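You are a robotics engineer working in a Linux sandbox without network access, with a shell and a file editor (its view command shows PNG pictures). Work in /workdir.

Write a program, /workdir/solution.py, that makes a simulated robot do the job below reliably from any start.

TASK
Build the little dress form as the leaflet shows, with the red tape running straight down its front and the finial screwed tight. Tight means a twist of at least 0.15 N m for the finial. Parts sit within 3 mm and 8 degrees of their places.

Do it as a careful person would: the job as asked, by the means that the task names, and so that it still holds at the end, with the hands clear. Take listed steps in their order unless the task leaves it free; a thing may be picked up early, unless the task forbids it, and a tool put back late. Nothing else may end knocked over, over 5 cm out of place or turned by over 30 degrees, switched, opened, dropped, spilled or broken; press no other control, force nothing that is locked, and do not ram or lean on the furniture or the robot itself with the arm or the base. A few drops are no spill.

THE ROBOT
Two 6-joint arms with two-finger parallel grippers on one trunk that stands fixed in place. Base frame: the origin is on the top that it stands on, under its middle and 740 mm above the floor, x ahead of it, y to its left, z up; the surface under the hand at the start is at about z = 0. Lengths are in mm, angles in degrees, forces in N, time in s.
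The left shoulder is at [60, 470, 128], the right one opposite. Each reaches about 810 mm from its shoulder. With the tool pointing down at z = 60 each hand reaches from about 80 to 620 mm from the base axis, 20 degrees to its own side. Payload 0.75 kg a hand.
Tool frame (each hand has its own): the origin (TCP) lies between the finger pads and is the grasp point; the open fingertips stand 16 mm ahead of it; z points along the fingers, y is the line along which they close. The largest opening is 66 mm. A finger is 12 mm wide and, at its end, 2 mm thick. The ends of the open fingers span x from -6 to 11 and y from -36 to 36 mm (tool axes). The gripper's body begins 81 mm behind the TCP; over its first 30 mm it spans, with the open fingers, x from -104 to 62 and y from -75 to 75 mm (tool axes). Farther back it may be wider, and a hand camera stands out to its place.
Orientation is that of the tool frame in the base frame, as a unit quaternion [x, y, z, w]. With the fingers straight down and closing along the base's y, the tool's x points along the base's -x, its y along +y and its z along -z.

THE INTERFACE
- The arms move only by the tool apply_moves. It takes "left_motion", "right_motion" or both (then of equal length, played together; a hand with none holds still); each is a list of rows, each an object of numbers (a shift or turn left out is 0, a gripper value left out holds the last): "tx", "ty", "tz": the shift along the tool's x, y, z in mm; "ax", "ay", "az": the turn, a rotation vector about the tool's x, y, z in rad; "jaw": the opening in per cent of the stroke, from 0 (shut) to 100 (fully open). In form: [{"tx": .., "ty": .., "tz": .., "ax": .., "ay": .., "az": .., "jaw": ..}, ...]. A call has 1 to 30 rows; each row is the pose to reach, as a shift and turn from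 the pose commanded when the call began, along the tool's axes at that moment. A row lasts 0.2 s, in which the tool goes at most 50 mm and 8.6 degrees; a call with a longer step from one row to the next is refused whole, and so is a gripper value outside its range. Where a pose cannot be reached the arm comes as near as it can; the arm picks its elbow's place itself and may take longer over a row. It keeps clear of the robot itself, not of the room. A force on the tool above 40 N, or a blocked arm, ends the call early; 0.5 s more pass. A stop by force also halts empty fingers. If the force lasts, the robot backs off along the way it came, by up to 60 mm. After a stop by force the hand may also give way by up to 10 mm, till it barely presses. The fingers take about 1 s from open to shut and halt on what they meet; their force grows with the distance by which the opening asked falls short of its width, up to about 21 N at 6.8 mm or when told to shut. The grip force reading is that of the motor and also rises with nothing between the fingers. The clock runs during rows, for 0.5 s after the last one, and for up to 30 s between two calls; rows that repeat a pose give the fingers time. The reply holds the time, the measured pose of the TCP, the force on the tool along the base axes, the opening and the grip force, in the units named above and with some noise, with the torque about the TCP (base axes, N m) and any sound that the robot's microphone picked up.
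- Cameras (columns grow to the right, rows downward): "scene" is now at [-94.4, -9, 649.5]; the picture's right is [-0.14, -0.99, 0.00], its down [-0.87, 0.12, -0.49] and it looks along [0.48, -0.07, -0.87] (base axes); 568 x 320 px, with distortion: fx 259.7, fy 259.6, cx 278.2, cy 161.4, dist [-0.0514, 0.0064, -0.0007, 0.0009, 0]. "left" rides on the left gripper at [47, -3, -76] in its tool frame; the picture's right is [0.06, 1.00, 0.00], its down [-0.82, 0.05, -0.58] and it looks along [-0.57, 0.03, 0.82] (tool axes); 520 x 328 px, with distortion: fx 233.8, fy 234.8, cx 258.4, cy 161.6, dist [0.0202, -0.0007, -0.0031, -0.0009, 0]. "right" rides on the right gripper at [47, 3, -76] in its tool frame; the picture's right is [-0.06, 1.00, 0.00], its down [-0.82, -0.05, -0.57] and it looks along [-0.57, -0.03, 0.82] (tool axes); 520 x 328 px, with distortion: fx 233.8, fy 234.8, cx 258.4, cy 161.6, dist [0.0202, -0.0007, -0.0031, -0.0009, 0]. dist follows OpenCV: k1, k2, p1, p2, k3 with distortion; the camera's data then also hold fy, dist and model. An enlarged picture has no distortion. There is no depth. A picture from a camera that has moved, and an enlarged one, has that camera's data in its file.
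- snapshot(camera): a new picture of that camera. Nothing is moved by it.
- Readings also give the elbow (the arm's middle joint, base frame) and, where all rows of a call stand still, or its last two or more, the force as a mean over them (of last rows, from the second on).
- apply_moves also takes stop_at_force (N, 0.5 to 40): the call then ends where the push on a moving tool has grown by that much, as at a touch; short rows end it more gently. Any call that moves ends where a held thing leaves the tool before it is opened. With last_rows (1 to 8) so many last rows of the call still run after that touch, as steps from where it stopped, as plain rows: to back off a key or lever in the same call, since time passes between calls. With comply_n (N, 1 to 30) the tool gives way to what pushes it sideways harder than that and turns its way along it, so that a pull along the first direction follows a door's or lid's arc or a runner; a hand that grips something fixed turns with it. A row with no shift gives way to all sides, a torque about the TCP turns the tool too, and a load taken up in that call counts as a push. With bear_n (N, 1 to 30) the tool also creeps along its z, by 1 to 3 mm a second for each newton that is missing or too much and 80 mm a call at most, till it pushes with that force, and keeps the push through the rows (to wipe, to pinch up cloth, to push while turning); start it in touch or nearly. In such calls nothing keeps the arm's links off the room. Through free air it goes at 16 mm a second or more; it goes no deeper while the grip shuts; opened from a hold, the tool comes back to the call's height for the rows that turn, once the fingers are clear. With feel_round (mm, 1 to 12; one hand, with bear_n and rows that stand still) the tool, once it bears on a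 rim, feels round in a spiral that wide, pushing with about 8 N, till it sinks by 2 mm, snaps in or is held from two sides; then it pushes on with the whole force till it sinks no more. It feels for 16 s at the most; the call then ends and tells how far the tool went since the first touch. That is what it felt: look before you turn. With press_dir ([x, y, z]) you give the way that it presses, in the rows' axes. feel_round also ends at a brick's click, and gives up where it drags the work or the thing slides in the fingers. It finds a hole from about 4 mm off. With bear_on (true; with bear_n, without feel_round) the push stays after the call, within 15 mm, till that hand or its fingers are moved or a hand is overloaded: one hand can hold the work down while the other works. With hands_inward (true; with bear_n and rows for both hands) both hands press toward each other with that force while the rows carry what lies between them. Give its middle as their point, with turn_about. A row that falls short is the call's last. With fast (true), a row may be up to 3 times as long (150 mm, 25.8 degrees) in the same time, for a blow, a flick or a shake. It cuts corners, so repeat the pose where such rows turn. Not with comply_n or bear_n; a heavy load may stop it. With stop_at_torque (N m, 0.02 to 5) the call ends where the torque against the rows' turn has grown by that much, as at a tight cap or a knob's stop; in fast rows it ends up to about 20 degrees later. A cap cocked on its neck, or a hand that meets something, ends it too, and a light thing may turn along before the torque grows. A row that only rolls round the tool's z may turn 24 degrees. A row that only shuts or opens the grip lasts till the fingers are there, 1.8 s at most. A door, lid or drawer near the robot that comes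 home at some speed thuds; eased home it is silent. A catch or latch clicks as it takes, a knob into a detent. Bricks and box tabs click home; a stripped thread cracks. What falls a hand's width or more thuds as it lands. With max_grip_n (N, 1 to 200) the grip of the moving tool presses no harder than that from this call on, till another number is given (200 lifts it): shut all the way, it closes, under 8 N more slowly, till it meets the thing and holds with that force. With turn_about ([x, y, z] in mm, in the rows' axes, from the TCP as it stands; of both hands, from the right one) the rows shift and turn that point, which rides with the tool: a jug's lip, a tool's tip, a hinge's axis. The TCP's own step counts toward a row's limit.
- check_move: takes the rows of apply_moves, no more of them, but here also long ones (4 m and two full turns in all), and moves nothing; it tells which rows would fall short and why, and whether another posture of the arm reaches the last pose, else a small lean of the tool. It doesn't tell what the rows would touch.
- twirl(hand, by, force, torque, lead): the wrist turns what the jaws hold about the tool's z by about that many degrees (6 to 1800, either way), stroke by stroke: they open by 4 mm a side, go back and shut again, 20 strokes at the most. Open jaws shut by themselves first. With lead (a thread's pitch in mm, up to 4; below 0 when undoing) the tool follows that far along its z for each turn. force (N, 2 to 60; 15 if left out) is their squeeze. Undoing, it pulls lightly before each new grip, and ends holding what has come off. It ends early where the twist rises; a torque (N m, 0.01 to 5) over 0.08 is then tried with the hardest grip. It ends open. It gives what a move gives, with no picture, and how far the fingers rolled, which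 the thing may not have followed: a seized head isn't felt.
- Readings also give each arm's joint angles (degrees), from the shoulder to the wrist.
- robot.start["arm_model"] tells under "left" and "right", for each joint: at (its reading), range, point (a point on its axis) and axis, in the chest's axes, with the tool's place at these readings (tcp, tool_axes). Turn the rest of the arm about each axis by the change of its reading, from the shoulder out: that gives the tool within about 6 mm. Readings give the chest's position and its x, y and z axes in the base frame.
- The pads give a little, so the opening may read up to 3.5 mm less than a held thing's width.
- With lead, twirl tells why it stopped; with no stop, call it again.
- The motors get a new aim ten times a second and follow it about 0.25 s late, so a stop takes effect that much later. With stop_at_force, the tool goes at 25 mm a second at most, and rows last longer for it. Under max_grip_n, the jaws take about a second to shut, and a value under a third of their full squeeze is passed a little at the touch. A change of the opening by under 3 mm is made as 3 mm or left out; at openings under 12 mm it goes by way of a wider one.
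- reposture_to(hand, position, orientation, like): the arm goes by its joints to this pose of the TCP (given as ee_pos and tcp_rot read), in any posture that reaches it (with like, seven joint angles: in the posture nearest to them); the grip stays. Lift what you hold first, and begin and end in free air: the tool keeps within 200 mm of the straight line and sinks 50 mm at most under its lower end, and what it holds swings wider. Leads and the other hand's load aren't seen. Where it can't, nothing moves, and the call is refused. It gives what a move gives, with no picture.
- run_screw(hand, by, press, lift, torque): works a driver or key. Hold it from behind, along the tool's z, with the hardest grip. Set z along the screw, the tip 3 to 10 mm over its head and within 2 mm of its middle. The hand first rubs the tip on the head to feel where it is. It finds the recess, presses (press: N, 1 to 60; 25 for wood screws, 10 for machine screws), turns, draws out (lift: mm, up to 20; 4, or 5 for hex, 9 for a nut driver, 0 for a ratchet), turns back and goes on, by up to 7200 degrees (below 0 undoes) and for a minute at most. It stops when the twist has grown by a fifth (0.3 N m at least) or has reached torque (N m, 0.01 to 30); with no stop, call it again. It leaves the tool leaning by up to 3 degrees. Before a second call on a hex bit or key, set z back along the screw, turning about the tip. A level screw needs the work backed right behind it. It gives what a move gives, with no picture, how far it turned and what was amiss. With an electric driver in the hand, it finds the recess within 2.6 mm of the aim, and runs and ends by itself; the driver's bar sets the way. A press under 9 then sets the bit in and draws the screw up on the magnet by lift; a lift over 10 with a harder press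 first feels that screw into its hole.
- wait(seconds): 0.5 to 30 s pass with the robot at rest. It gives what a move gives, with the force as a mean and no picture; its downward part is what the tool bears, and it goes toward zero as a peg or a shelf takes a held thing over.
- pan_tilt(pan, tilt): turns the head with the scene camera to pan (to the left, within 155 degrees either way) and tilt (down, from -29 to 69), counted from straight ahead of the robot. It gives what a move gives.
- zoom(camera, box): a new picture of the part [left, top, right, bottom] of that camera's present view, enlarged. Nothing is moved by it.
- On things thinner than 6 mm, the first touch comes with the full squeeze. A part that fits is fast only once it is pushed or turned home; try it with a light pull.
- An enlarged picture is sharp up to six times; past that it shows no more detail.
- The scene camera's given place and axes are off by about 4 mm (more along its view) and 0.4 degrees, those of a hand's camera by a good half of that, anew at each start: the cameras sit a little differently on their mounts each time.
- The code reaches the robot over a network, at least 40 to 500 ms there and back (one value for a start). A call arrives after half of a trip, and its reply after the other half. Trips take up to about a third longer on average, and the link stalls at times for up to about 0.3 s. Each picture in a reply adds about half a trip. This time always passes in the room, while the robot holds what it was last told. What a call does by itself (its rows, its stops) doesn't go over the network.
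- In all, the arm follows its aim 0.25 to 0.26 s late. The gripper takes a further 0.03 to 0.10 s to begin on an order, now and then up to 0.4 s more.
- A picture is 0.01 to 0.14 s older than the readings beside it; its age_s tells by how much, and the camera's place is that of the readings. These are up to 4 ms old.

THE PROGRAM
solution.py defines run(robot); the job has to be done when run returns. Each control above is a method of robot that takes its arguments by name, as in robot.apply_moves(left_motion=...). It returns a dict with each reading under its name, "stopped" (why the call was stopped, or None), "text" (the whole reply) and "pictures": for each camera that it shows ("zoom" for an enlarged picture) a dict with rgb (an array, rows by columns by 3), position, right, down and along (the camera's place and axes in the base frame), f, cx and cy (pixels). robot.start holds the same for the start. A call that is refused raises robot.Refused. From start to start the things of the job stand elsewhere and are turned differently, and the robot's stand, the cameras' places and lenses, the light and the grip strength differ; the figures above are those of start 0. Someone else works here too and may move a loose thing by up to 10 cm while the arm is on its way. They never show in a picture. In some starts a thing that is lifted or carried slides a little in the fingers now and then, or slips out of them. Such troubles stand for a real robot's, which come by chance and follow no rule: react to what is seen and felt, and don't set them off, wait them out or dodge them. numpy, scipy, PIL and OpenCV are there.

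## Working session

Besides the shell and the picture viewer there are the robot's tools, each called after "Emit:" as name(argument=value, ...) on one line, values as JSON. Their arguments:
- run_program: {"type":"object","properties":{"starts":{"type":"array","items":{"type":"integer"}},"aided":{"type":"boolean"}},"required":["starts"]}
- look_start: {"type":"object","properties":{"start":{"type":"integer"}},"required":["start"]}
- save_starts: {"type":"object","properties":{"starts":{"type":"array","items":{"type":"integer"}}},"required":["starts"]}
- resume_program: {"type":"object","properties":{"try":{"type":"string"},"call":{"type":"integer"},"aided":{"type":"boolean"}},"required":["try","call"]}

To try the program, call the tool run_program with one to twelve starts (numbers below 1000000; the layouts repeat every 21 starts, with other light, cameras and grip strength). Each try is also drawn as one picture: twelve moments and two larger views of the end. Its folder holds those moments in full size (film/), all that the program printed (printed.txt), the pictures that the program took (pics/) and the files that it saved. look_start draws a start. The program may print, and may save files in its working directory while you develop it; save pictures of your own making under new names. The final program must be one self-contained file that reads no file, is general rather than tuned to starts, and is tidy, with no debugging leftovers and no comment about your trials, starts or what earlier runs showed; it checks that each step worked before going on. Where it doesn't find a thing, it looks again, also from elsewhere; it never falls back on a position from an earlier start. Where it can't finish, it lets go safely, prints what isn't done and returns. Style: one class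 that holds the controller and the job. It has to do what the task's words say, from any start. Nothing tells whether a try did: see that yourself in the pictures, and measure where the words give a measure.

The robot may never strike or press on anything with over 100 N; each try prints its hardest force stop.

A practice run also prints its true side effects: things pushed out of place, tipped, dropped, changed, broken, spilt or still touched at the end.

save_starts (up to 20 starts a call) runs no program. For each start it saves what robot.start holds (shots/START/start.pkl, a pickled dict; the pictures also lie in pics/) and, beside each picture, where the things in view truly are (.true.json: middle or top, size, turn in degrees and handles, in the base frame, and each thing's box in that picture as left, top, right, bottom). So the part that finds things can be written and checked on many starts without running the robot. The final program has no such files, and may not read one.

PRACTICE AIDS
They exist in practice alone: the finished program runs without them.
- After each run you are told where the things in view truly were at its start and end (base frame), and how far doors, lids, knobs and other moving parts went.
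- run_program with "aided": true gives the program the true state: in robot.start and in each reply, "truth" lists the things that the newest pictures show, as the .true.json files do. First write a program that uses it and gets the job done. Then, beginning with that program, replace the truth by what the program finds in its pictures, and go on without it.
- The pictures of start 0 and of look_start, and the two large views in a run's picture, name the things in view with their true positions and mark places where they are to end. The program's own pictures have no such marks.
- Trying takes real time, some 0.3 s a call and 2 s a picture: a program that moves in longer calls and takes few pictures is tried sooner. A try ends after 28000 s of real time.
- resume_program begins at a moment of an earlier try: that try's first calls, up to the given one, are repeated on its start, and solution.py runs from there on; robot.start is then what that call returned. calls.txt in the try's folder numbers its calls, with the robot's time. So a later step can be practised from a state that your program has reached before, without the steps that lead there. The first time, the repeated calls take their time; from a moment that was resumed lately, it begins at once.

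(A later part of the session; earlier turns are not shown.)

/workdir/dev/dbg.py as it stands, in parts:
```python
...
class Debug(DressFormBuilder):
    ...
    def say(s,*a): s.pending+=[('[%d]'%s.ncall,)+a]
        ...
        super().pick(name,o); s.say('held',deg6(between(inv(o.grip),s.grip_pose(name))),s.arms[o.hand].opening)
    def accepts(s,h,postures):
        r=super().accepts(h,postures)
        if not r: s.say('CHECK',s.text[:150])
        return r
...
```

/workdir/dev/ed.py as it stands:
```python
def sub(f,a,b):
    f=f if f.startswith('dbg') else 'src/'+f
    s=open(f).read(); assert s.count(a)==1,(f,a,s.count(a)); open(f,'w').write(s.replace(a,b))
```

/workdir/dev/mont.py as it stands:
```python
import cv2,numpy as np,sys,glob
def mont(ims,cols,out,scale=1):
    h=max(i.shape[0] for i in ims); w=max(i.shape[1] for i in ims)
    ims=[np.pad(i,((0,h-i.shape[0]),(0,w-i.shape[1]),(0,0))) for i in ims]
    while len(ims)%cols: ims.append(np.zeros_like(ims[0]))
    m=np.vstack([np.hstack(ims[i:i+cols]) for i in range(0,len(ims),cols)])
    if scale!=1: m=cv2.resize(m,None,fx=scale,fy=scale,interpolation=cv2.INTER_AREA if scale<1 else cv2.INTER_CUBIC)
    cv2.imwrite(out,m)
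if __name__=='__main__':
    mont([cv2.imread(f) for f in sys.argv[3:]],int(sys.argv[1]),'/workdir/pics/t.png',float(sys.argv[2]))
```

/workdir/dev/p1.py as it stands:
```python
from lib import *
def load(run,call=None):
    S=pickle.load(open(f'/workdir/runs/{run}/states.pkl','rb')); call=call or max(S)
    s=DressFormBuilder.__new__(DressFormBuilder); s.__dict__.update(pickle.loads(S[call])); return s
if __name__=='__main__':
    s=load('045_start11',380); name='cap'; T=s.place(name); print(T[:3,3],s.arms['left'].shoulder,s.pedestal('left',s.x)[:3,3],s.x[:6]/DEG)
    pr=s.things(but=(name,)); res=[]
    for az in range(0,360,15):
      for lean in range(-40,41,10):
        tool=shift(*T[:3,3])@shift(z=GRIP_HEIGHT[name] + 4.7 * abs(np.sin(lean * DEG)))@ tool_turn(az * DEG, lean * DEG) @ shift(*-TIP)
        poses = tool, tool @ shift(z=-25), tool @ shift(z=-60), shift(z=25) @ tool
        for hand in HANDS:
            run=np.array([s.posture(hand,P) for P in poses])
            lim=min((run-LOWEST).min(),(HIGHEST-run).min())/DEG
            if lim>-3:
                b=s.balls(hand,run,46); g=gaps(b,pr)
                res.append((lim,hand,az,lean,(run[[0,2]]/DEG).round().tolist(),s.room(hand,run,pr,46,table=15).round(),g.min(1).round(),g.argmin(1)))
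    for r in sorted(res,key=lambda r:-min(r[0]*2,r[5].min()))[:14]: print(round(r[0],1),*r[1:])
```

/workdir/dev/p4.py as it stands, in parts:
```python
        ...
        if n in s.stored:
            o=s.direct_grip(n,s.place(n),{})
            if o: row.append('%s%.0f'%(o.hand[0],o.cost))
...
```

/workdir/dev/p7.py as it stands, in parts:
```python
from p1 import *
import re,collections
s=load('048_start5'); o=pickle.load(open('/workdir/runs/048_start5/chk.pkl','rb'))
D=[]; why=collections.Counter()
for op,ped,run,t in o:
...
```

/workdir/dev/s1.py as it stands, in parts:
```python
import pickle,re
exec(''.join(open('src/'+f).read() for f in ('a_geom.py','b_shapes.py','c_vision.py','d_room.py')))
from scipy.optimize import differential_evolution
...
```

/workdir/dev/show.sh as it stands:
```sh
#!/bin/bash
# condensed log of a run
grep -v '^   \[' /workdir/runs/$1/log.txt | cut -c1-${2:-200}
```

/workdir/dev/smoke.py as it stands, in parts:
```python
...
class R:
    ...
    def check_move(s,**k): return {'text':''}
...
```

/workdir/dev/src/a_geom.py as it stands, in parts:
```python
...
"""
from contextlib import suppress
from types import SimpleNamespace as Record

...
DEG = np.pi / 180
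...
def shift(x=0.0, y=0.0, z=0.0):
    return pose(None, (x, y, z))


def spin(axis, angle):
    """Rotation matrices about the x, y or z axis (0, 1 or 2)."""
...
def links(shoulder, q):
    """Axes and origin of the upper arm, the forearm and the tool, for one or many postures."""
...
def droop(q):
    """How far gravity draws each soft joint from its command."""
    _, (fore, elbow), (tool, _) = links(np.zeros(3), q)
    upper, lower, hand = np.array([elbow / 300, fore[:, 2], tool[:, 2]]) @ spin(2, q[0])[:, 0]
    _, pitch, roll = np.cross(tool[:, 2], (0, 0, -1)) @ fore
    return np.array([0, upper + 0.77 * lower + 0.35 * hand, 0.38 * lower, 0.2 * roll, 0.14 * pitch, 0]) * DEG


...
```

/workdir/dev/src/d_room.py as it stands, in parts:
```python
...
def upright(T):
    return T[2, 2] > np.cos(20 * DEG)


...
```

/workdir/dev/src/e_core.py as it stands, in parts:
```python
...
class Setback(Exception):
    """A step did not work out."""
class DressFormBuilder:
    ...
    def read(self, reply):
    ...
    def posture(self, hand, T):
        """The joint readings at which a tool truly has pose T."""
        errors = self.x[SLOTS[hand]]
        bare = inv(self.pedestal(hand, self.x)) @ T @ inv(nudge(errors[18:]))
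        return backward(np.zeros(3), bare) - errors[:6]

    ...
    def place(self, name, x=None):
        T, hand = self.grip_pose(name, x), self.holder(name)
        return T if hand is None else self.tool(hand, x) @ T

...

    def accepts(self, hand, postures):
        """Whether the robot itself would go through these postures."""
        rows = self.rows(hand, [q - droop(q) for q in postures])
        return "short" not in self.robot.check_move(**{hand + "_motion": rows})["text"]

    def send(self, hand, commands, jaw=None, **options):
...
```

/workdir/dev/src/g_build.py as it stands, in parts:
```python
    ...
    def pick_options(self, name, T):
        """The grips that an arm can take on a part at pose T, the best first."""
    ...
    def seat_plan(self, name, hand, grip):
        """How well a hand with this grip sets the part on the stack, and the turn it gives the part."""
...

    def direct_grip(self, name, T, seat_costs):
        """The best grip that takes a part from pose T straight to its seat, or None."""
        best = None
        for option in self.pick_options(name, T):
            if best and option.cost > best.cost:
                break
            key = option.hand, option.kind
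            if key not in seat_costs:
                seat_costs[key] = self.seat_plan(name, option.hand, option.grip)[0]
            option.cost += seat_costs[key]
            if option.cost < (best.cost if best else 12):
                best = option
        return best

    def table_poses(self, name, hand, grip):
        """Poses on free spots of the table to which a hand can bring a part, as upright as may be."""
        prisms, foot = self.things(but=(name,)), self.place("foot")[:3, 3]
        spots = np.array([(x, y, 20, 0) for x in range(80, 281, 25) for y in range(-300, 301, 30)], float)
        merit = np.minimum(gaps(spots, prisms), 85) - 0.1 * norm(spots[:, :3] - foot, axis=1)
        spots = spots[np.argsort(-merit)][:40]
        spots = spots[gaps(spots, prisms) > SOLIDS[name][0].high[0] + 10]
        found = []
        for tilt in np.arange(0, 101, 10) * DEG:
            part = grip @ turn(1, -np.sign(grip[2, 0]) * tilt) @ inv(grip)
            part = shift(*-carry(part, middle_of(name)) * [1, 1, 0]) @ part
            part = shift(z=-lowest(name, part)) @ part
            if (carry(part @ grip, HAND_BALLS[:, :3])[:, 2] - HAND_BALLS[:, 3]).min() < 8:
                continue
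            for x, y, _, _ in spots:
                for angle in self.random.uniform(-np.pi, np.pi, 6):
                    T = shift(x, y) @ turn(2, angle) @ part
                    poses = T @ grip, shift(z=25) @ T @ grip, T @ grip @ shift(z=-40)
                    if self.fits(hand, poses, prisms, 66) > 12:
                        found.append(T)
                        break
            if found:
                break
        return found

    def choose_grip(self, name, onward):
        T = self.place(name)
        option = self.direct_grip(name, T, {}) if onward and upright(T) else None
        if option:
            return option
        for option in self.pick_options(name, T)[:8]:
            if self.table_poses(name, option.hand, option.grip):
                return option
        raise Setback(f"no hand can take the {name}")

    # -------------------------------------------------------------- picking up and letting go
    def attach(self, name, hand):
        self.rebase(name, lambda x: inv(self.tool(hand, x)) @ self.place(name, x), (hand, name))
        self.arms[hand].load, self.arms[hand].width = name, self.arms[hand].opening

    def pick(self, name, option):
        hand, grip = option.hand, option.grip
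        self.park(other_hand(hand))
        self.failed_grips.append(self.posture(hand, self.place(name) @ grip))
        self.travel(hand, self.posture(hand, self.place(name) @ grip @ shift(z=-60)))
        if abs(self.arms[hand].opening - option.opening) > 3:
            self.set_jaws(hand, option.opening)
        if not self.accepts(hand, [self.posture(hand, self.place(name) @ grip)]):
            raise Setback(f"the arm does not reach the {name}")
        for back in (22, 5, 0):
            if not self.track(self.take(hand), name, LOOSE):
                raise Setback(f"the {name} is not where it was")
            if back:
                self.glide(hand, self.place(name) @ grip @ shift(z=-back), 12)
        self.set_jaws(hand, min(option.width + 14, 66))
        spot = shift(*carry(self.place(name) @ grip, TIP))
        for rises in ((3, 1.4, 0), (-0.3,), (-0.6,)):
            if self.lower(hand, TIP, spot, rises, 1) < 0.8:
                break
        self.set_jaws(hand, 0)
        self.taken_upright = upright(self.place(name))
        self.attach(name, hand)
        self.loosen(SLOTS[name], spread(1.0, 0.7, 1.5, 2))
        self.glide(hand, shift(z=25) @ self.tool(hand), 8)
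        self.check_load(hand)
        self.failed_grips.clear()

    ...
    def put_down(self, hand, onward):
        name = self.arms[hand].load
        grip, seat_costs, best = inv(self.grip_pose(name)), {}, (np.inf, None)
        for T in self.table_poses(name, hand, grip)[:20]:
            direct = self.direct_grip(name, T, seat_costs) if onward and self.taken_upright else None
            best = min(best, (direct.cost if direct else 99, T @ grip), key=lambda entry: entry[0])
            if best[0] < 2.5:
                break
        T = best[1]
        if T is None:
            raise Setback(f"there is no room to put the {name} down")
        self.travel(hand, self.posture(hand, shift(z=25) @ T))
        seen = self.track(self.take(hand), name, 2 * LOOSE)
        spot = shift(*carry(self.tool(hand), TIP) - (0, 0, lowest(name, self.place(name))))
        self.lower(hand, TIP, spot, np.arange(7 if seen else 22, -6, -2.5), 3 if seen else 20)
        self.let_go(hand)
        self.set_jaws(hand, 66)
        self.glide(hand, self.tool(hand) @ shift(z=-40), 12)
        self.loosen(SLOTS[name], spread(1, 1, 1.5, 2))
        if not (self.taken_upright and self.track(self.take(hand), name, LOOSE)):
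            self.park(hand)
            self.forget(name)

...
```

```bash
cd /workdir/dev; cat > p8.py <<'E'
from p7 import *
from scipy.optimize import least_squares
d=[x for x in D if x.ped and x.bad is not None and x.bad[0]>-115*DEG]
Q=np.array([(x.good+x.bad)/2 for x in d]); op=np.array([x.op for x in d]); R,p=links(np.array([0,0,128.]),Q)[2]
def model(v):
    S=v[:16].reshape(4,4); S=np.vstack([S,S*[1,-1,1,1]])
    c=np.einsum('nij,bj->nbi',R,S[:,:3])+p[:,None]; r=np.hypot(c[...,0]-v[19],c[...,1]); z=c[...,2]
    a=np.maximum(r-v[16],0); b=np.maximum(z-v[17],0)+np.maximum(v[18]-z,0)
    return (np.hypot(a,b)-S[:,3]).min(1)
rng=np.random.default_rng(0); best=None
for k in range(25):
    v0=np.r_[0,20,0,60,0,30,-40,70,0,45,-90,80,-80,0,-110,80,40,80,20,0]+rng.normal(0,12,20)
    r=least_squares(lambda v:np.r_[model(v),0.02*(v-v0)],v0,loss='soft_l1',f_scale=2)
    if best is None or r.cost<best.cost: best=r
print(best.x.round(),np.percentile(model(best.x),[0,3,10,50,90,97,100]).round(1))
E
python3 p8.py; python3 -c "
import pickle
o=pickle.load(open('/workdir/runs/048_start5/chk.pkl','rb'))
print(max((t for *_,t in o),key=lambda t:len(t.split('(')[0])))"
```

```text
[ 11.  27. -21.  61. -10.  24. -52.  61.  -9.  49. -75.  61. -84.  17. -95.  61. 160.  27.  88.   7.] [-0.  -0.  -0.  -0.  -0.   0.   0.1]
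left hand would fall short: row 4, 5, 6, 7, 8, 9, 10, 11, 12, 13, 14, 15, 16, 17, 18, 19, 20, 21, 22, 23, 24, 25, 26, 27, 28, 29 (row 4: joint 6 at its end (1 is at the shoulder); short by 13.0 mm and 55.0 degrees; no clear posture reaches the last pose from here)
```

```bash
cd /workdir/dev; sed -i 's/+np.maximum(v\[18\]-z,0)//; s/a=np.maximum(r-v\[16\],0)/a=np.maximum(r-np.clip(v[16],0,80),0)/' p8.py; python3 p8.py
```

```text
[  -1.   18.   12.   38.    1.   33.  -35.   54.   -4.   30. -105.   87.  -80.   -5. -113.   62.   80.   65.   30.    1.] [-21.8 -14.5  -9.5   0.1   7.7  11.7  16.1]
```

```bash
cd /workdir/dev; python3 - <<'E'
from ed import sub
sub('a_geom.py','from contextlib import suppress\n','import re\nfrom contextlib import suppress\n')
sub('e_core.py','''    def accepts(self, hand, postures):
        """Whether the robot itself would go through these postures."""
        rows = self.rows(hand, [q - droop(q) for q in postures])
        return "short" not in self.robot.check_move(**{hand + "_motion": rows})["text"]
''','''    def accepts(self, hand, T, spare):
        """Whether the robot, which keeps clear of itself, would bring the tool to pose T with some mm to spare."""
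        poses = [T @ shift(z=-60), T @ shift(z=-30)]
        poses += [shift(*spin(2, k * np.pi / 3) @ (spare, 0, -spare / 2)) @ T for k in range(6)]
        run = [self.posture(hand, T) for T in poses]
        lead = np.linspace(self.arms[hand].q, run[0], 16)[1:-1]
        rows = self.rows(hand, [q - droop(q) for q in (*lead, *run)])
        verdict = self.robot.check_move(**{hand + "_motion": rows})["text"]
        return all(int(short) <= len(lead) for short in re.findall(r"\\d+", verdict.split("(")[0]))
''')
s=open('src/g_build.py').read()
a=s.index('    def direct_grip('); b=s.index('    def table_poses(')
s=s[:a]+'''    def direct_grips(self, name, T, seat_costs):
        """The grips that take a part from pose T straight to its seat, the best first."""
        options = self.pick_options(name, T)
        for option in options:
            key = option.hand, option.kind
            if key not in seat_costs:
                seat_costs[key] = self.seat_plan(name, option.hand, option.grip)[0]
            option.cost += seat_costs[key]
        return sorted((option for option in options if option.cost < 12), key=lambda option: option.cost)

'''+s[b:]
a=s.index('    def choose_grip('); b=s.index('    # -------------------------------------------------------------- picking up')
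s=s[:a]+'''    def choose_grip(self, name, onward):
        """A grip that goes on to the seat if there is one, else one that brings the part to a better spot."""
        T = self.place(name)
        direct = self.direct_grips(name, T, {}) if onward and upright(T) else []
        for spare in (6, 0):
            for option in direct[:20]:
                if self.accepts(option.hand, T @ option.grip, spare):
                    return option
            for option in self.pick_options(name, T)[:20]:
                hand, grip = option.hand, option.grip
                if self.accepts(hand, T @ grip, spare) and self.table_poses(name, hand, grip):
                    return option
        raise Setback(f"no hand can take the {name}")

'''+s[b:]
open('src/g_build.py','w').write(s)
sub('g_build.py','''        if not self.accepts(hand, [self.posture(hand, self.place(name) @ grip)]):
            raise Setback(f"the arm does not reach the {name}")
''','')
sub('g_build.py','''            direct = self.direct_grip(name, T, seat_costs) if onward and self.taken_upright else None
            best = min(best, (direct.cost if direct else 99, T @ grip), key=lambda entry: entry[0])''','''            direct = self.direct_grips(name, T, seat_costs) if onward and self.taken_upright else []
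            best = min(best, (direct[0].cost if direct else 99, T @ grip), key=lambda entry: entry[0])''')
sub('dbg.py','''    def accepts(s,h,postures):
        r=super().accepts(h,postures)
        if not r: s.say('CHECK',s.text[:150])''','''    def accepts(s,h,T,spare):
        r=super().accepts(h,T,spare)
        if not r: s.say('CHECK',spare,s.text[27:120])''')
E
sed -i 's/o=s.direct_grip(n,s.place(n),{})/o=(s.direct_grips(n,s.place(n),{})+[None])[0]/' p4.py; time timeout 40 python3 p4.py 0 | head -4; ./mk.sh dbg.py e10.py
```

```text
0 [187.   5.] l0 r0 l0 r1 l1 r3 r3 l3 l3 left 25 160
1 [182. -46.] l1 r0 r1 r1 r1 r1 r2 l4 l7 right 10 170
2 [173. -45.] l0 r0 l1 r0 l2 r2 r2 l4 l4 right 5 170
3 [181. -46.] l0 r0 r0 r0 l2 r1 r2 r2 l4 right 10 170
Traceback (most recent call last):
  File "/workdir/dev/p4.py", line 28, in <module>
    try: o=s.choose_grip(n,False); row.append('VIA-%s-%s%.0f'%(n,o.hand[0],o.cost))
           ~~~~~~~~~~~~~^^^^^^^^^
  File "<string>", line 1579, in choose_grip
  File "<string>", line 1106, in accepts
AttributeError: 'types.SimpleNamespace' object has no attribute 'check_move'

real	0m12.431s
user	0m12.567s
sys	0m0.145s
```

Emit:
run_program(starts=[4,5,7,8,10,11,13,14,15,17,18,19], aided=true)

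```text
start 4: the program ran to its end; ended at 1180 s after 672 calls; force stops 0; side effects: none; picture: runs/049_start4/film.png
truly, at the start (base frame, mm): turned column middle [258.0, 301.0, 32.0], turned -77.0 degrees; hem plate middle [167.0, -104.0, 14.0], turned 122.0 degrees; hip section middle [90.0, 301.0, 30.0], turned 106.0 degrees; waist section middle [114.0, -255.0, 26.0], turned -54.0 degrees; bust section middle [262.0, 385.0, 25.0], turned 61.0 degrees; shoulder section middle [366.0, -175.0, 33.0], turned 71.0 degrees; neck piece middle [69.0, -150.0, 9.0], turned -117.0 degrees; neck cap middle [171.0, 189.0, 5.0], turned -90.0 degrees; finial middle [14.0, 315.0, 15.0], turned -52.0 degrees; leaflet middle [468.0, 217.0, 133.0], turned -102.0 degrees
truly, at the end (base frame, mm): turned column middle [180.0, 50.0, 54.0], turned 92.0 degrees; hem plate middle [180.0, 50.0, 88.0], turned -85.0 degrees; hip section middle [182.0, 50.0, 120.0], turned -88.0 degrees; waist section middle [180.0, 50.0, 164.0], turned -90.0 degrees; bust section middle [177.0, 50.0, 202.0], turned -90.0 degrees; shoulder section middle [179.0, 50.0, 249.0], turned -89.0 degrees; neck piece middle [180.0, 49.0, 256.0], turned 106.0 degrees; neck cap middle [179.0, 50.0, 269.0], turned -119.0 degrees; finial middle [180.0, 50.0, 288.0], turned -174.0 degrees; leaflet middle [468.0, 217.0, 133.0], turned -102.0 degrees
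The dress form is built, its finial tightened with 0.22 N m.

start 5: the program ran to its end; ended at 1324 s after 694 calls; force stops 0; side effects: none; picture: runs/049_start5/film.png
truly, at the start (base frame, mm): turned column middle [320.0, 204.0, 32.0], turned 141.0 degrees; hem plate middle [19.0, -140.0, 14.0], turned 166.0 degrees; hip section middle [196.0, 198.0, 30.0], turned -171.0 degrees; waist section middle [252.0, -397.0, 26.0], turned -32.0 degrees; bust section middle [330.0, 53.0, 25.0], turned 30.0 degrees; shoulder section middle [190.0, -286.0, 33.0], turned 61.0 degrees; neck piece middle [25.0, -338.0, 9.0], turned -142.0 degrees; neck cap middle [116.0, 222.0, 5.0], turned 92.0 degrees; finial middle [100.0, 119.0, 15.0], turned -141.0 degrees; iron foot middle [180.0, -50.0, 17.0], turned -90.0 degrees; leaflet middle [505.0, 184.0, 133.0], turned -87.0 degrees
truly, at the end (base frame, mm): turned column middle [180.0, -50.0, 54.0], turned 92.0 degrees; hem plate middle [180.0, -50.0, 88.0], turned -85.0 degrees; hip section middle [182.0, -50.0, 120.0], turned -88.0 degrees; waist section middle [181.0, -50.0, 164.0], turned -90.0 degrees; bust section middle [177.0, -50.0, 202.0], turned -91.0 degrees; shoulder section middle [179.0, -51.0, 249.0], turned -90.0 degrees; neck piece middle [179.0, -51.0, 256.0], turned 70.0 degrees; neck cap middle [180.0, -51.0, 269.0], turned 92.0 degrees; finial middle [180.0, -51.0, 288.0], turned -162.0 degrees; leaflet middle [505.0, 184.0, 133.0], turned -87.0 degrees
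The dress form is built, its finial tightened with 0.22 N m.

start 7: the program ran to its end; ended at 1481 s after 895 calls; force stops 0; side effects: none; picture: runs/049_start7/film.png
truly, at the start (base frame, mm): turned column middle [291.0, -98.0, 32.0], turned 112.0 degrees; hem plate middle [137.0, -200.0, 14.0], turned 177.0 degrees; hip section middle [125.0, 151.0, 30.0], turned 172.0 degrees; waist section middle [266.0, -292.0, 26.0], turned -162.0 degrees; bust section middle [266.0, 176.0, 25.0], turned 100.0 degrees; shoulder section middle [12.0, -123.0, 33.0], turned -33.0 degrees; neck piece middle [171.0, -303.0, 9.0], turned -100.0 degrees; neck cap middle [240.0, 305.0, 5.0], turned -38.0 degrees; finial middle [258.0, 366.0, 15.0], turned 113.0 degrees; leaflet middle [471.0, 200.0, 133.0], turned -94.0 degrees; iron foot middle [180.0, -50.0, 17.0], turned -90.0 degrees
truly, at the end (base frame, mm): turned column middle [180.0, -50.0, 54.0], turned -88.0 degrees; hem plate middle [180.0, -50.0, 88.0], turned 95.0 degrees; hip section middle [182.0, -50.0, 120.0], turned -87.0 degrees; waist section middle [181.0, -50.0, 164.0], turned -89.0 degrees; bust section middle [177.0, -50.0, 202.0], turned -89.0 degrees; shoulder section middle [179.0, -50.0, 249.0], turned -90.0 degrees; neck piece middle [180.0, -50.0, 256.0], turned -80.0 degrees; neck cap middle [180.0, -50.0, 269.0], turned 142.0 degrees; finial middle [180.0, -50.0, 288.0], turned 168.0 degrees; leaflet middle [471.0, 200.0, 133.0], turned -94.0 degrees
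The dress form is built, its finial tightened with 0.22 N m.

start 8: the program ran to its end; ended at 659 s after 410 calls; force stops 0; side effects: none; picture: runs/049_start8/film.png
truly, at the start (base frame, mm): turned column middle [156.0, 282.0, 32.0], turned 134.0 degrees; hem plate middle [39.0, -305.0, 14.0], turned -56.0 degrees; hip section middle [333.0, 61.0, 30.0], turned 169.0 degrees; waist section middle [142.0, -201.0, 26.0], turned 124.0 degrees; bust section middle [273.0, 188.0, 25.0], turned -99.0 degrees; shoulder section middle [342.0, -396.0, 33.0], turned 112.0 degrees; neck piece middle [307.0, -145.0, 9.0], turned -41.0 degrees; neck cap middle [3.0, 249.0, 5.0], turned 60.0 degrees; finial middle [175.0, 119.0, 15.0], turned -148.0 degrees; iron foot middle [180.0, -50.0, 17.0], turned -90.0 degrees; leaflet middle [509.0, 116.0, 133.0], turned -88.0 degrees
truly, at the end (base frame, mm): turned column middle [180.0, -50.0, 54.0], turned 90.0 degrees; hem plate middle [180.0, -50.0, 88.0], turned 90.0 degrees; hip section middle [182.0, -51.0, 120.0], turned -90.0 degrees; waist section middle [181.0, -51.0, 164.0], turned -90.0 degrees; bust section middle [178.0, -51.0, 203.0], turned -91.0 degrees; shoulder section middle [181.0, -51.0, 249.0], turned -91.0 degrees; neck piece middle [332.0, -51.0, 9.0], turned -40.0 degrees; neck cap middle [3.0, 249.0, 5.0], turned 60.0 degrees; finial middle [175.0, 119.0, 15.0], turned -148.0 degrees
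Gave up (the neck is not where it was). Not done: not built in: neck, cap, finial.

start 10: the program ran to its end; ended at 1168 s after 686 calls; force stops 0; side effects: none; picture: runs/049_start10/film.png
truly, at the start (base frame, mm): turned column middle [280.0, 226.0, 32.0], turned 126.0 degrees; hem plate middle [123.0, -326.0, 14.0], turned -44.0 degrees; hip section middle [150.0, 295.0, 30.0], turned 4.0 degrees; waist section middle [59.0, -122.0, 26.0], turned 134.0 degrees; bust section middle [184.0, 190.0, 25.0], turned -109.0 degrees; shoulder section middle [273.0, -76.0, 33.0], turned -99.0 degrees; neck piece middle [169.0, -107.0, 9.0], turned -99.0 degrees; neck cap middle [45.0, 318.0, 5.0], turned -66.0 degrees; finial middle [265.0, 418.0, 15.0], turned -86.0 degrees; iron foot middle [180.0, 50.0, 17.0], turned -90.0 degrees; leaflet middle [446.0, 210.0, 133.0], turned -84.0 degrees
truly, at the end (base frame, mm): turned column middle [180.0, 50.0, 54.0], turned 91.0 degrees; hem plate middle [180.0, 51.0, 88.0], turned -88.0 degrees; hip section middle [181.0, 51.0, 120.0], turned -91.0 degrees; waist section middle [180.0, 51.0, 164.0], turned -93.0 degrees; bust section middle [177.0, 51.0, 202.0], turned -93.0 degrees; shoulder section middle [179.0, 51.0, 249.0], turned -91.0 degrees; neck piece middle [179.0, 51.0, 256.0], turned -162.0 degrees; neck cap middle [179.0, 51.0, 269.0], turned 161.0 degrees; finial middle [180.0, 51.0, 288.0], turned 8.0 degrees; leaflet middle [446.0, 210.0, 133.0], turned -84.0 degrees
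The dress form is built, its finial tightened with 0.22 N m.

start 11: the program ran to its end; ended at 1100 s after 705 calls; force stops 0; side effects: none; picture: runs/049_start11/film.png
truly, at the start (base frame, mm): turned column middle [278.0, -23.0, 32.0], turned -168.0 degrees; hem plate middle [188.0, -204.0, 14.0], turned -120.0 degrees; hip section middle [19.0, 303.0, 30.0], turned 2.0 degrees; waist section middle [213.0, -89.0, 26.0], turned 175.0 degrees; bust section middle [365.0, 94.0, 25.0], turned -61.0 degrees; shoulder section middle [370.0, -90.0, 33.0], turned 28.0 degrees; neck piece middle [88.0, -235.0, 9.0], turned -133.0 degrees; neck cap middle [112.0, 354.0, 5.0], turned 48.0 degrees; finial middle [309.0, 379.0, 15.0], turned 21.0 degrees; leaflet middle [443.0, 417.0, 133.0], turned -90.0 degrees; iron foot middle [180.0, 100.0, 17.0], turned -90.0 degrees
truly, at the end (base frame, mm): turned column middle [180.0, 100.0, 54.0], turned 90.0 degrees; hem plate middle [180.0, 100.0, 88.0], turned -89.0 degrees; hip section middle [182.0, 100.0, 120.0], turned -91.0 degrees; waist section middle [181.0, 100.0, 164.0], turned -94.0 degrees; bust section middle [177.0, 100.0, 202.0], turned -92.0 degrees; shoulder section middle [179.0, 99.0, 249.0], turned -90.0 degrees; neck piece middle [180.0, 99.0, 256.0], turned 152.0 degrees; neck cap middle [180.0, 99.0, 269.0], turned 16.0 degrees; finial middle [180.0, 99.0, 288.0], turned 103.0 degrees; leaflet middle [443.0, 417.0, 133.0], turned -90.0 degrees
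The dress form is built, its finial tightened with 0.18 N m.

start 13: the program ran to its end; ended at 950 s after 607 calls; force stops 0; side effects: none; picture: runs/049_start13/film.png
truly, at the start (base frame, mm): turned column middle [260.0, 275.0, 32.0], turned 3.0 degrees; hem plate middle [259.0, -257.0, 14.0], turned -80.0 degrees; hip section middle [63.0, 290.0, 30.0], turned 84.0 degrees; waist section middle [109.0, -318.0, 26.0], turned -100.0 degrees; bust section middle [287.0, 143.0, 25.0], turned -63.0 degrees; shoulder section middle [243.0, -427.0, 33.0], turned 95.0 degrees; neck piece middle [374.0, -54.0, 9.0], turned -148.0 degrees; neck cap middle [247.0, 390.0, 5.0], turned 32.0 degrees; finial middle [111.0, 121.0, 15.0], turned 37.0 degrees; leaflet middle [498.0, 211.0, 133.0], turned -88.0 degrees
truly, at the end (base frame, mm): turned column middle [180.0, -50.0, 54.0], turned -88.0 degrees; hem plate middle [180.0, -50.0, 88.0], turned -86.0 degrees; hip section middle [182.0, -50.0, 120.0], turned -89.0 degrees; waist section middle [181.0, -50.0, 164.0], turned -91.0 degrees; bust section middle [177.0, -50.0, 202.0], turned -92.0 degrees; shoulder section middle [179.0, -50.0, 249.0], turned -93.0 degrees; neck piece middle [180.0, -51.0, 256.0], turned -32.0 degrees; neck cap middle [179.0, -50.0, 269.0], turned 177.0 degrees; finial middle [180.0, -50.0, 288.0], turned 45.0 degrees; leaflet middle [498.0, 211.0, 133.0], turned -88.0 degrees
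The dress form is built, its finial tightened with 0.23 N m.

start 14: the program ran to its end; ended at 1143 s after 751 calls; force stops 0; side effects: none; picture: runs/049_start14/film.png
truly, at the start (base frame, mm): turned column middle [31.0, 308.0, 32.0], turned -26.0 degrees; hem plate middle [255.0, -285.0, 14.0], turned 138.0 degrees; hip section middle [43.0, 167.0, 30.0], turned 37.0 degrees; waist section middle [18.0, -229.0, 26.0], turned 21.0 degrees; bust section middle [326.0, -149.0, 25.0], turned -179.0 degrees; shoulder section middle [364.0, -294.0, 33.0], turned -83.0 degrees; neck piece middle [64.0, -81.0, 9.0], turned 53.0 degrees; neck cap middle [236.0, 140.0, 5.0], turned -170.0 degrees; finial middle [181.0, 285.0, 15.0], turned 78.0 degrees; leaflet middle [469.0, 173.0, 133.0], turned -99.0 degrees
truly, at the end (base frame, mm): turned column middle [180.0, -50.0, 54.0], turned -88.0 degrees; hem plate middle [180.0, -50.0, 88.0], turned 94.0 degrees; hip section middle [182.0, -50.0, 120.0], turned -88.0 degrees; waist section middle [181.0, -50.0, 164.0], turned -90.0 degrees; bust section middle [177.0, -50.0, 202.0], turned -92.0 degrees; shoulder section middle [179.0, -50.0, 249.0], turned -90.0 degrees; neck piece middle [180.0, -50.0, 256.0], turned 51.0 degrees; neck cap middle [179.0, -50.0, 269.0], turned 87.0 degrees; finial middle [180.0, -50.0, 288.0], turned 10.0 degrees; leaflet middle [469.0, 173.0, 133.0], turned -99.0 degrees
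The dress form is built, its finial tightened with 0.22 N m.

start 15: the program ran to its end; ended at 1008 s after 606 calls; force stops 0; side effects: none; picture: runs/049_start15/film.png
truly, at the start (base frame, mm): turned column middle [223.0, 371.0, 32.0], turned 23.0 degrees; hem plate middle [38.0, -244.0, 14.0], turned 33.0 degrees; hip section middle [245.0, 220.0, 30.0], turned -57.0 degrees; waist section middle [289.0, -121.0, 26.0], turned -94.0 degrees; bust section middle [15.0, 285.0, 25.0], turned -3.0 degrees; shoulder section middle [31.0, -109.0, 33.0], turned -131.0 degrees; neck piece middle [277.0, 26.0, 9.0], turned 40.0 degrees; neck cap middle [246.0, 472.0, 5.0], turned -164.0 degrees; finial middle [97.0, 277.0, 15.0], turned -108.0 degrees; iron foot middle [180.0, 50.0, 17.0], turned -90.0 degrees; leaflet middle [470.0, 237.0, 133.0], turned -89.0 degrees
truly, at the end (base frame, mm): turned column middle [180.0, 50.0, 54.0], turned 92.0 degrees; hem plate middle [180.0, 50.0, 88.0], turned 95.0 degrees; hip section middle [182.0, 50.0, 120.0], turned -87.0 degrees; waist section middle [181.0, 50.0, 164.0], turned -89.0 degrees; bust section middle [177.0, 51.0, 202.0], turned -89.0 degrees; shoulder section middle [179.0, 51.0, 249.0], turned -89.0 degrees; neck piece middle [179.0, 52.0, 256.0], turned -124.0 degrees; neck cap middle [179.0, 51.0, 269.0], turned 168.0 degrees; finial middle [180.0, 51.0, 288.0], turned -170.0 degrees; leaflet middle [470.0, 237.0, 133.0], turned -89.0 degrees
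The dress form is built, its finial tightened with 0.22 N m.

start 17: the program ran to its end; ended at 494 s after 414 calls; force stops 0; side effects: none; picture: runs/049_start17/film.png
truly, at the start (base frame, mm): turned column middle [44.0, -96.0, 32.0], turned 90.0 degrees; hem plate middle [74.0, -297.0, 14.0], turned 150.0 degrees; hip section middle [237.0, 181.0, 30.0], turned 107.0 degrees; waist section middle [237.0, -216.0, 26.0], turned 4.0 degrees; bust section middle [303.0, -19.0, 25.0], turned -106.0 degrees; shoulder section middle [345.0, -161.0, 33.0], turned -49.0 degrees; neck piece middle [75.0, -28.0, 9.0], turned 3.0 degrees; neck cap middle [158.0, 172.0, 5.0], turned 160.0 degrees; finial middle [106.0, 267.0, 15.0], turned 139.0 degrees; iron foot middle [180.0, -50.0, 17.0], turned -90.0 degrees; leaflet middle [481.0, 145.0, 133.0], turned -83.0 degrees
truly, at the end (base frame, mm): turned column middle [180.0, -50.0, 54.0], turned 92.0 degrees; hem plate middle [180.0, -50.0, 88.0], turned -88.0 degrees; hip section middle [182.0, -50.0, 120.0], turned -88.0 degrees; waist section middle [180.0, -50.0, 164.0], turned -88.0 degrees; bust section middle [177.0, -50.0, 203.0], turned -88.0 degrees; shoulder section middle [179.0, -50.0, 249.0], turned -87.0 degrees; neck piece middle [75.0, -28.0, 9.0], turned 3.0 degrees; neck cap middle [158.0, 172.0, 5.0], turned 160.0 degrees; finial middle [106.0, 267.0, 15.0], turned 139.0 degrees; leaflet middle [481.0, 145.0, 133.0], turned -83.0 degrees
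Gave up (there is no free way for the arm). Not done: not built in: neck, cap, finial.

start 18: the program ran to its end; ended at 1242 s after 628 calls; force stops 0; side effects: none; picture: runs/049_start18/film.png
truly, at the start (base frame, mm): turned column middle [32.0, 162.0, 32.0], turned -170.0 degrees; hem plate middle [73.0, -240.0, 14.0], turned -74.0 degrees; hip section middle [297.0, 178.0, 30.0], turned 77.0 degrees; waist section middle [343.0, -238.0, 26.0], turned 155.0 degrees; bust section middle [126.0, 80.0, 25.0], turned 118.0 degrees; shoulder section middle [196.0, -450.0, 33.0], turned -70.0 degrees; neck piece middle [226.0, -214.0, 9.0], turned 167.0 degrees; neck cap middle [248.0, 265.0, 5.0], turned 39.0 degrees; finial middle [84.0, 184.0, 15.0], turned 79.0 degrees; leaflet middle [497.0, 163.0, 133.0], turned -86.0 degrees; iron foot middle [180.0, -50.0, 17.0], turned -90.0 degrees
truly, at the end (base frame, mm): turned column middle [180.0, -50.0, 54.0], turned 92.0 degrees; hem plate middle [180.0, -50.0, 88.0], turned 94.0 degrees; hip section middle [182.0, -50.0, 120.0], turned -88.0 degrees; waist section middle [180.0, -49.0, 164.0], turned -89.0 degrees; bust section middle [177.0, -49.0, 202.0], turned -90.0 degrees; shoulder section middle [179.0, -49.0, 249.0], turned -91.0 degrees; neck piece middle [180.0, -49.0, 256.0], turned -124.0 degrees; neck cap middle [179.0, -48.0, 269.0], turned -97.0 degrees; finial middle [179.0, -49.0, 288.0], turned -95.0 degrees; leaflet middle [497.0, 163.0, 133.0], turned -86.0 degrees
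The dress form is built, its finial tightened with 0.23 N m.

start 19: the program ran to its end; ended at 1177 s after 737 calls; force stops 0; side effects: none; picture: runs/049_start19/film.png
truly, at the start (base frame, mm): turned column middle [64.0, -281.0, 32.0], turned 46.0 degrees; hem plate middle [190.0, 237.0, 14.0], turned -26.0 degrees; hip section middle [37.0, -160.0, 30.0], turned 82.0 degrees; waist section middle [-152.0, 216.0, 26.0], turned 168.0 degrees; bust section middle [115.0, -88.0, 25.0], turned 95.0 degrees; shoulder section middle [204.0, 418.0, 33.0], turned 157.0 degrees; neck piece middle [232.0, 321.0, 9.0], turned -111.0 degrees; neck cap middle [310.0, -76.0, 5.0], turned 65.0 degrees; finial middle [184.0, -369.0, 15.0], turned 75.0 degrees
truly, at the end (base frame, mm): turned column middle [120.0, 50.0, 54.0], turned 92.0 degrees; hem plate middle [120.0, 50.0, 88.0], turned -85.0 degrees; hip section middle [122.0, 50.0, 120.0], turned -88.0 degrees; waist section middle [121.0, 50.0, 164.0], turned -90.0 degrees; bust section middle [118.0, 49.0, 202.0], turned -90.0 degrees; shoulder section middle [120.0, 50.0, 249.0], turned -90.0 degrees; neck piece middle [121.0, 49.0, 256.0], turned 99.0 degrees; neck cap middle [121.0, 49.0, 269.0], turned 5.0 degrees; finial middle [121.0, 50.0, 288.0], turned -83.0 degrees
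The dress form is built, its finial tightened with 0.26 N m.
```

```bash
cd /workdir/dev; sed -n '/grip neck/,$p' ../runs/049_start8/log.txt | grep -E 'neck' | cut -c1-130 | head -24; echo; ./show.sh 049_start17 150 | sed -n '/set True.*249/,$p' | head -24
```

```text
[328] grip neck right 1.6 66 0 q [ 52.  22. 102.  -0.  59. -27.]
   [332] v 93 right neck neck:0.00/0/inf neck:0.00/0/inf
[332] TRACK neck right False  v93
[332] SETBACK the neck is not where it was ['advance', 'advance', 'pick', 'pick']
[340] grip neck right 1.6 66 0 q [ 52.  21. 103.  -0.  58. 168.]
   [342] v 99 right neck neck:0.00/0/inf neck:0.00/0/inf
[342] TRACK neck right False  v99
[342] SETBACK the neck is not where it was ['advance', 'advance', 'pick', 'pick']
   [346] v 101 scene recover neck:0.67/14/inf
[352] grip neck right 1.6 66 0 q [  52.   21.  103.   -0.   58. -132.]
   [355] v 105 right neck neck:0.00/0/inf neck:0.00/0/inf
[355] TRACK neck right False  v105
[355] SETBACK the neck is not where it was ['advance', 'advance', 'pick', 'pick']
   [360] v 107 scene recover neck:0.83/19/27
[364] grip neck right 1.3 66 0 q [ 55.  25.  95. -10.  65. 101.]
   [366] v 111 right neck neck:0.00/0/inf neck:0.00/0/inf
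[366] TRACK neck right False  v111
[366] SETBACK the neck is not where it was ['advance', 'advance', 'pick', 'pick']
   [370] v 113 scene recover neck:0.80/16/1
[374] grip neck right 2.0 66 0 q [ 57.  25.  96. -15.  64.  46.]
   [376] v 117 right neck neck:0.00/0/inf neck:0.00/0/inf
[376] TRACK neck right False  v117
[376] SETBACK the neck is not where it was ['advance', 'advance', 'pick', 'pick']
   [380] v 119 scene recover neck:0.89/18/1

[317] set True [-0.1  0.   0.  -0.2  0.   0.6] [177.2 -51.7 249.4 -87.3   0.6] ([179.0, -50.0, 249.0], -87.0, 0)
[318] CHECK 6 : row 21 (row 21: the arm would meet the robot's body; short by 7.0 mm and 0.0 degrees; anoth
[319] grip neck left 12.8 66 10 q [-84.  35.  80. -11.  66.  86.]
[321] SETBACK there is no free way for the arm ['pick', 'pick', 'travel', 'route']
[327] CHECK 6 : row 14, 15, 16, 17, 18, 19, 20, 21, 22 (row 14: joint 6 at its end (1 is at the shoulder); 
[328] CHECK 6 : row 14, 15, 16, 17, 18, 19, 20, 21, 22 (row 14: joint 6 at its end (1 is at the shoulder); 
[329] CHECK 6 : row 18, 19, 20, 21, 22 (row 18: the arm would meet the robot's body; short by 7.0 mm and 0.
[330] CHECK 6  row 19, 20 (row 19: the arm would meet the robot's body; short by 7.0 mm and 0.0 degrees; an
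[331] grip neck left 16.8 66 10 q [-84.  35.  80. -11.  66.  86.]
[331] SETBACK there is no free way for the arm ['pick', 'pick', 'travel', 'route']
[337] CHECK 6 : row 14, 15, 16, 17, 18, 19, 20, 21, 22 (row 14: joint 6 at its end (1 is at the shoulder); 
[338] CHECK 6 : row 14, 15, 16, 17, 18, 19, 20, 21, 22 (row 14: joint 6 at its end (1 is at the shoulder); 
[339] CHECK 6 : row 18, 19, 20, 21, 22 (row 18: the arm would meet the robot's body; short by 7.0 mm and 0.
[340] CHECK 6  row 19, 20 (row 19: the arm would meet the robot's body; short by 7.0 mm and 0.0 degrees; an
[341] CHECK 6 : row 17, 18, 19, 20, 21, 22 (row 17: the arm would meet the robot's body; short by 14.0 mm a
[342] CHECK 6 : row 13, 14, 15, 16, 17, 18, 19, 20, 21, 22 (row 13: joint 6 at its end (1 is at the shoulde
[343] CHECK 6  row 12, 13, 14, 15, 16, 17, 18, 19, 20, 21, 22 (row 12: joint 6 at its end (1 is at the shou
[344] CHECK 6 : row 14, 15, 16, 17, 18, 19, 20, 21, 22 (row 14: joint 6 at its end (1 is at the shoulder); 
[345] grip neck left 20.9 66 10 q [-84.  35.  80. -11.  66.  86.]
[345] SETBACK there is no free way for the arm ['pick', 'pick', 'travel', 'route']
[351] CHECK 6 : row 14, 15, 16, 17, 18, 19, 20, 21, 22 (row 14: joint 6 at its end (1 is at the shoulder); 
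[352] CHECK 6 : row 14, 15, 16, 17, 18, 19, 20, 21, 22 (row 14: joint 6 at its end (1 is at the shoulder); 
[353] CHECK 6 : row 18, 19, 20, 21, 22 (row 18: the arm would meet the robot's body; short by 7.0 mm and 0.
[354] CHECK 6  row 19, 20 (row 19: the arm would meet the robot's body; short by 7.0 mm and 0.0 degrees; an
```

```bash
cd /workdir/dev; cat > near.sh <<'E'
#!/bin/bash
# near misses of a batch
for d in /workdir/runs/$1_start*; do echo "= ${d##*_}: $(grep -c 'dip .* False' $d/log.txt) failed dips [$(grep 'dip .* [3-9] True' $d/log.txt | cut -d' ' -f3,4 | tr '\n' ' ')] $(grep -c CHECK $d/log.txt) checks $(grep -o 'END.*\] \[' $d/log.txt | cut -c1-50)"; grep -E 'SETBACK|STOP|SOUND|REFUSED|PUT|Error' $d/log.txt | sed "s/ \['.*//" | cut -c1-110 | head -${2:-5}; done
E
chmod +x near.sh; ./near.sh 049 4; ./show.sh 049_start11 | grep -E 'wrench|snug|plan'
```

```text
= start10: 1 failed dips [] 2 checks END [] [0.22] [
[417] SETBACK the finial is not where it was
= start11: 1 failed dips [] 7 checks END [] [0.18 0.18 0.18] [
= start13: 0 failed dips [] 11 checks END [] [0.23] [
= start14: 0 failed dips [] 7 checks END [] [0.16 0.13 0.22] [
= start15: 1 failed dips [] 1 checks END [] [0.22] [
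= start17: 1 failed dips [] 56 checks END ['not built in: neck, cap, finial'] [
[321] SETBACK there is no free way for the arm
[331] SETBACK there is no free way for the arm
[345] SETBACK there is no free way for the arm
[361] SETBACK there is no free way for the arm
= start18: 0 failed dips [] 6 checks END [] [0.23] [
[272] STOP ["right hand out of reach, approached as far as the arm can: row 12 (row 12: the arm would meet the
[272] SETBACK the right arm did not get through: it fell short
[462] SETBACK the finial does not sit right
= start19: 0 failed dips [] 10 checks END [] [0.26] [
[451] SETBACK there is no free way for the arm
= start4: 5 failed dips [waist 5 ] 12 checks END [] [0.22] [
= start5: 1 failed dips [] 5 checks END [] [0.22] [
= start7: 0 failed dips [] 3 checks END [] [0.22] [
= start8: 1 failed dips [] 13 checks END ['not built in: neck, cap, finial'] [
[332] SETBACK the neck is not where it was
[342] SETBACK the neck is not where it was
[355] SETBACK the neck is not where it was
[366] SETBACK the neck is not where it was
[464] plan left 0 -430 170
[578] snug -39 0.1
[615] wrench [0.06 0.11 0.13 0.12 0.17 0.18 0.18 0.17 0.12] 25.5
[651] wrench [0.04 0.07 0.12 0.12 0.15 0.16 0.2  0.14 0.12] 25.5
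[688] wrench [0.07 0.09 0.08 0.11 0.17 0.17 0.18 0.18 0.09] 25.5
```

```bash
cd /workdir/dev; cat ../runs/049_start*/log.txt | grep CHECK | sed 's/.*(row [0-9]*: //; s/[;(].*//' | cut -c1-18 | sort | uniq -c; grep -h CHECK ../runs/049_start13/log.txt | cut -c1-110; R=../runs/049_start8; python3 mont.py 3 0.4 $R/v099.jpg $R/v113.jpg $R/v119.jpg; python3 - <<'E'
import cv2,numpy as np
a=cv2.imread('/workdir/pics/t.png'); b=cv2.imread('/workdir/runs/049_start17/film.png')[600:,:640]; c=cv2.imread('/workdir/runs/049_start8/film.png')[600:,:640]
r=np.hstack([b,c]); r=np.pad(r,((0,0),(0,a.shape[1]-r.shape[1]),(0,0))); cv2.imwrite('/workdir/pics/t.png',np.vstack([a,r]))
E
```

```text
      1 joint 3, 6 at its 
     62 joint 6 at its end
      1 the arm is stretch
     69 the arm would meet
[400] CHECK 6 : row 11, 12, 13, 14, 15, 16, 17, 18, 19, 20, 21, 22 (row 11: the arm would meet the other ar
[401] CHECK 6 : row 11, 12, 13, 14, 15, 16, 17, 18, 19, 20, 21, 22 (row 11: the arm would meet the other ar
[402] CHECK 6 : row 11, 12, 13, 14, 15, 16, 17, 18, 19, 20, 21, 22 (row 11: the arm would meet the other ar
[403] CHECK 6 : row 11, 12, 13, 14, 15, 16, 17, 18, 19, 20, 21, 22 (row 11: the arm would meet the other ar
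[404] CHECK 6 : row 11, 12, 13, 14, 15, 16, 17, 18, 19, 20, 21, 22 (row 11: the arm would meet the other ar
[405] CHECK 6 : row 11, 12, 13, 14, 15, 16, 17, 18, 19, 20, 21, 22 (row 11: the arm would meet the other ar
[406] CHECK 6 : row 11, 12, 13, 14, 15, 16, 17, 18, 19, 20, 21, 22 (row 11: the arm would meet the other ar
[407] CHECK 6 : row 11, 12, 13, 14, 15, 16, 17, 18, 19, 20, 21, 22 (row 11: the arm would meet the other ar
[408] CHECK 6 : row 11, 12, 13, 14, 15, 16, 17, 18, 19, 20, 21, 22 (row 11: the arm would meet the other ar
[409] CHECK 6 : row 11, 12, 13, 14, 15, 16, 17, 18, 19, 20, 21, 22 (row 11: the arm would meet the other ar
[410] CHECK 6 : row 11, 12, 13, 14, 15, 16, 17, 18, 19, 20, 21, 22 (row 11: the arm would meet the other ar
```

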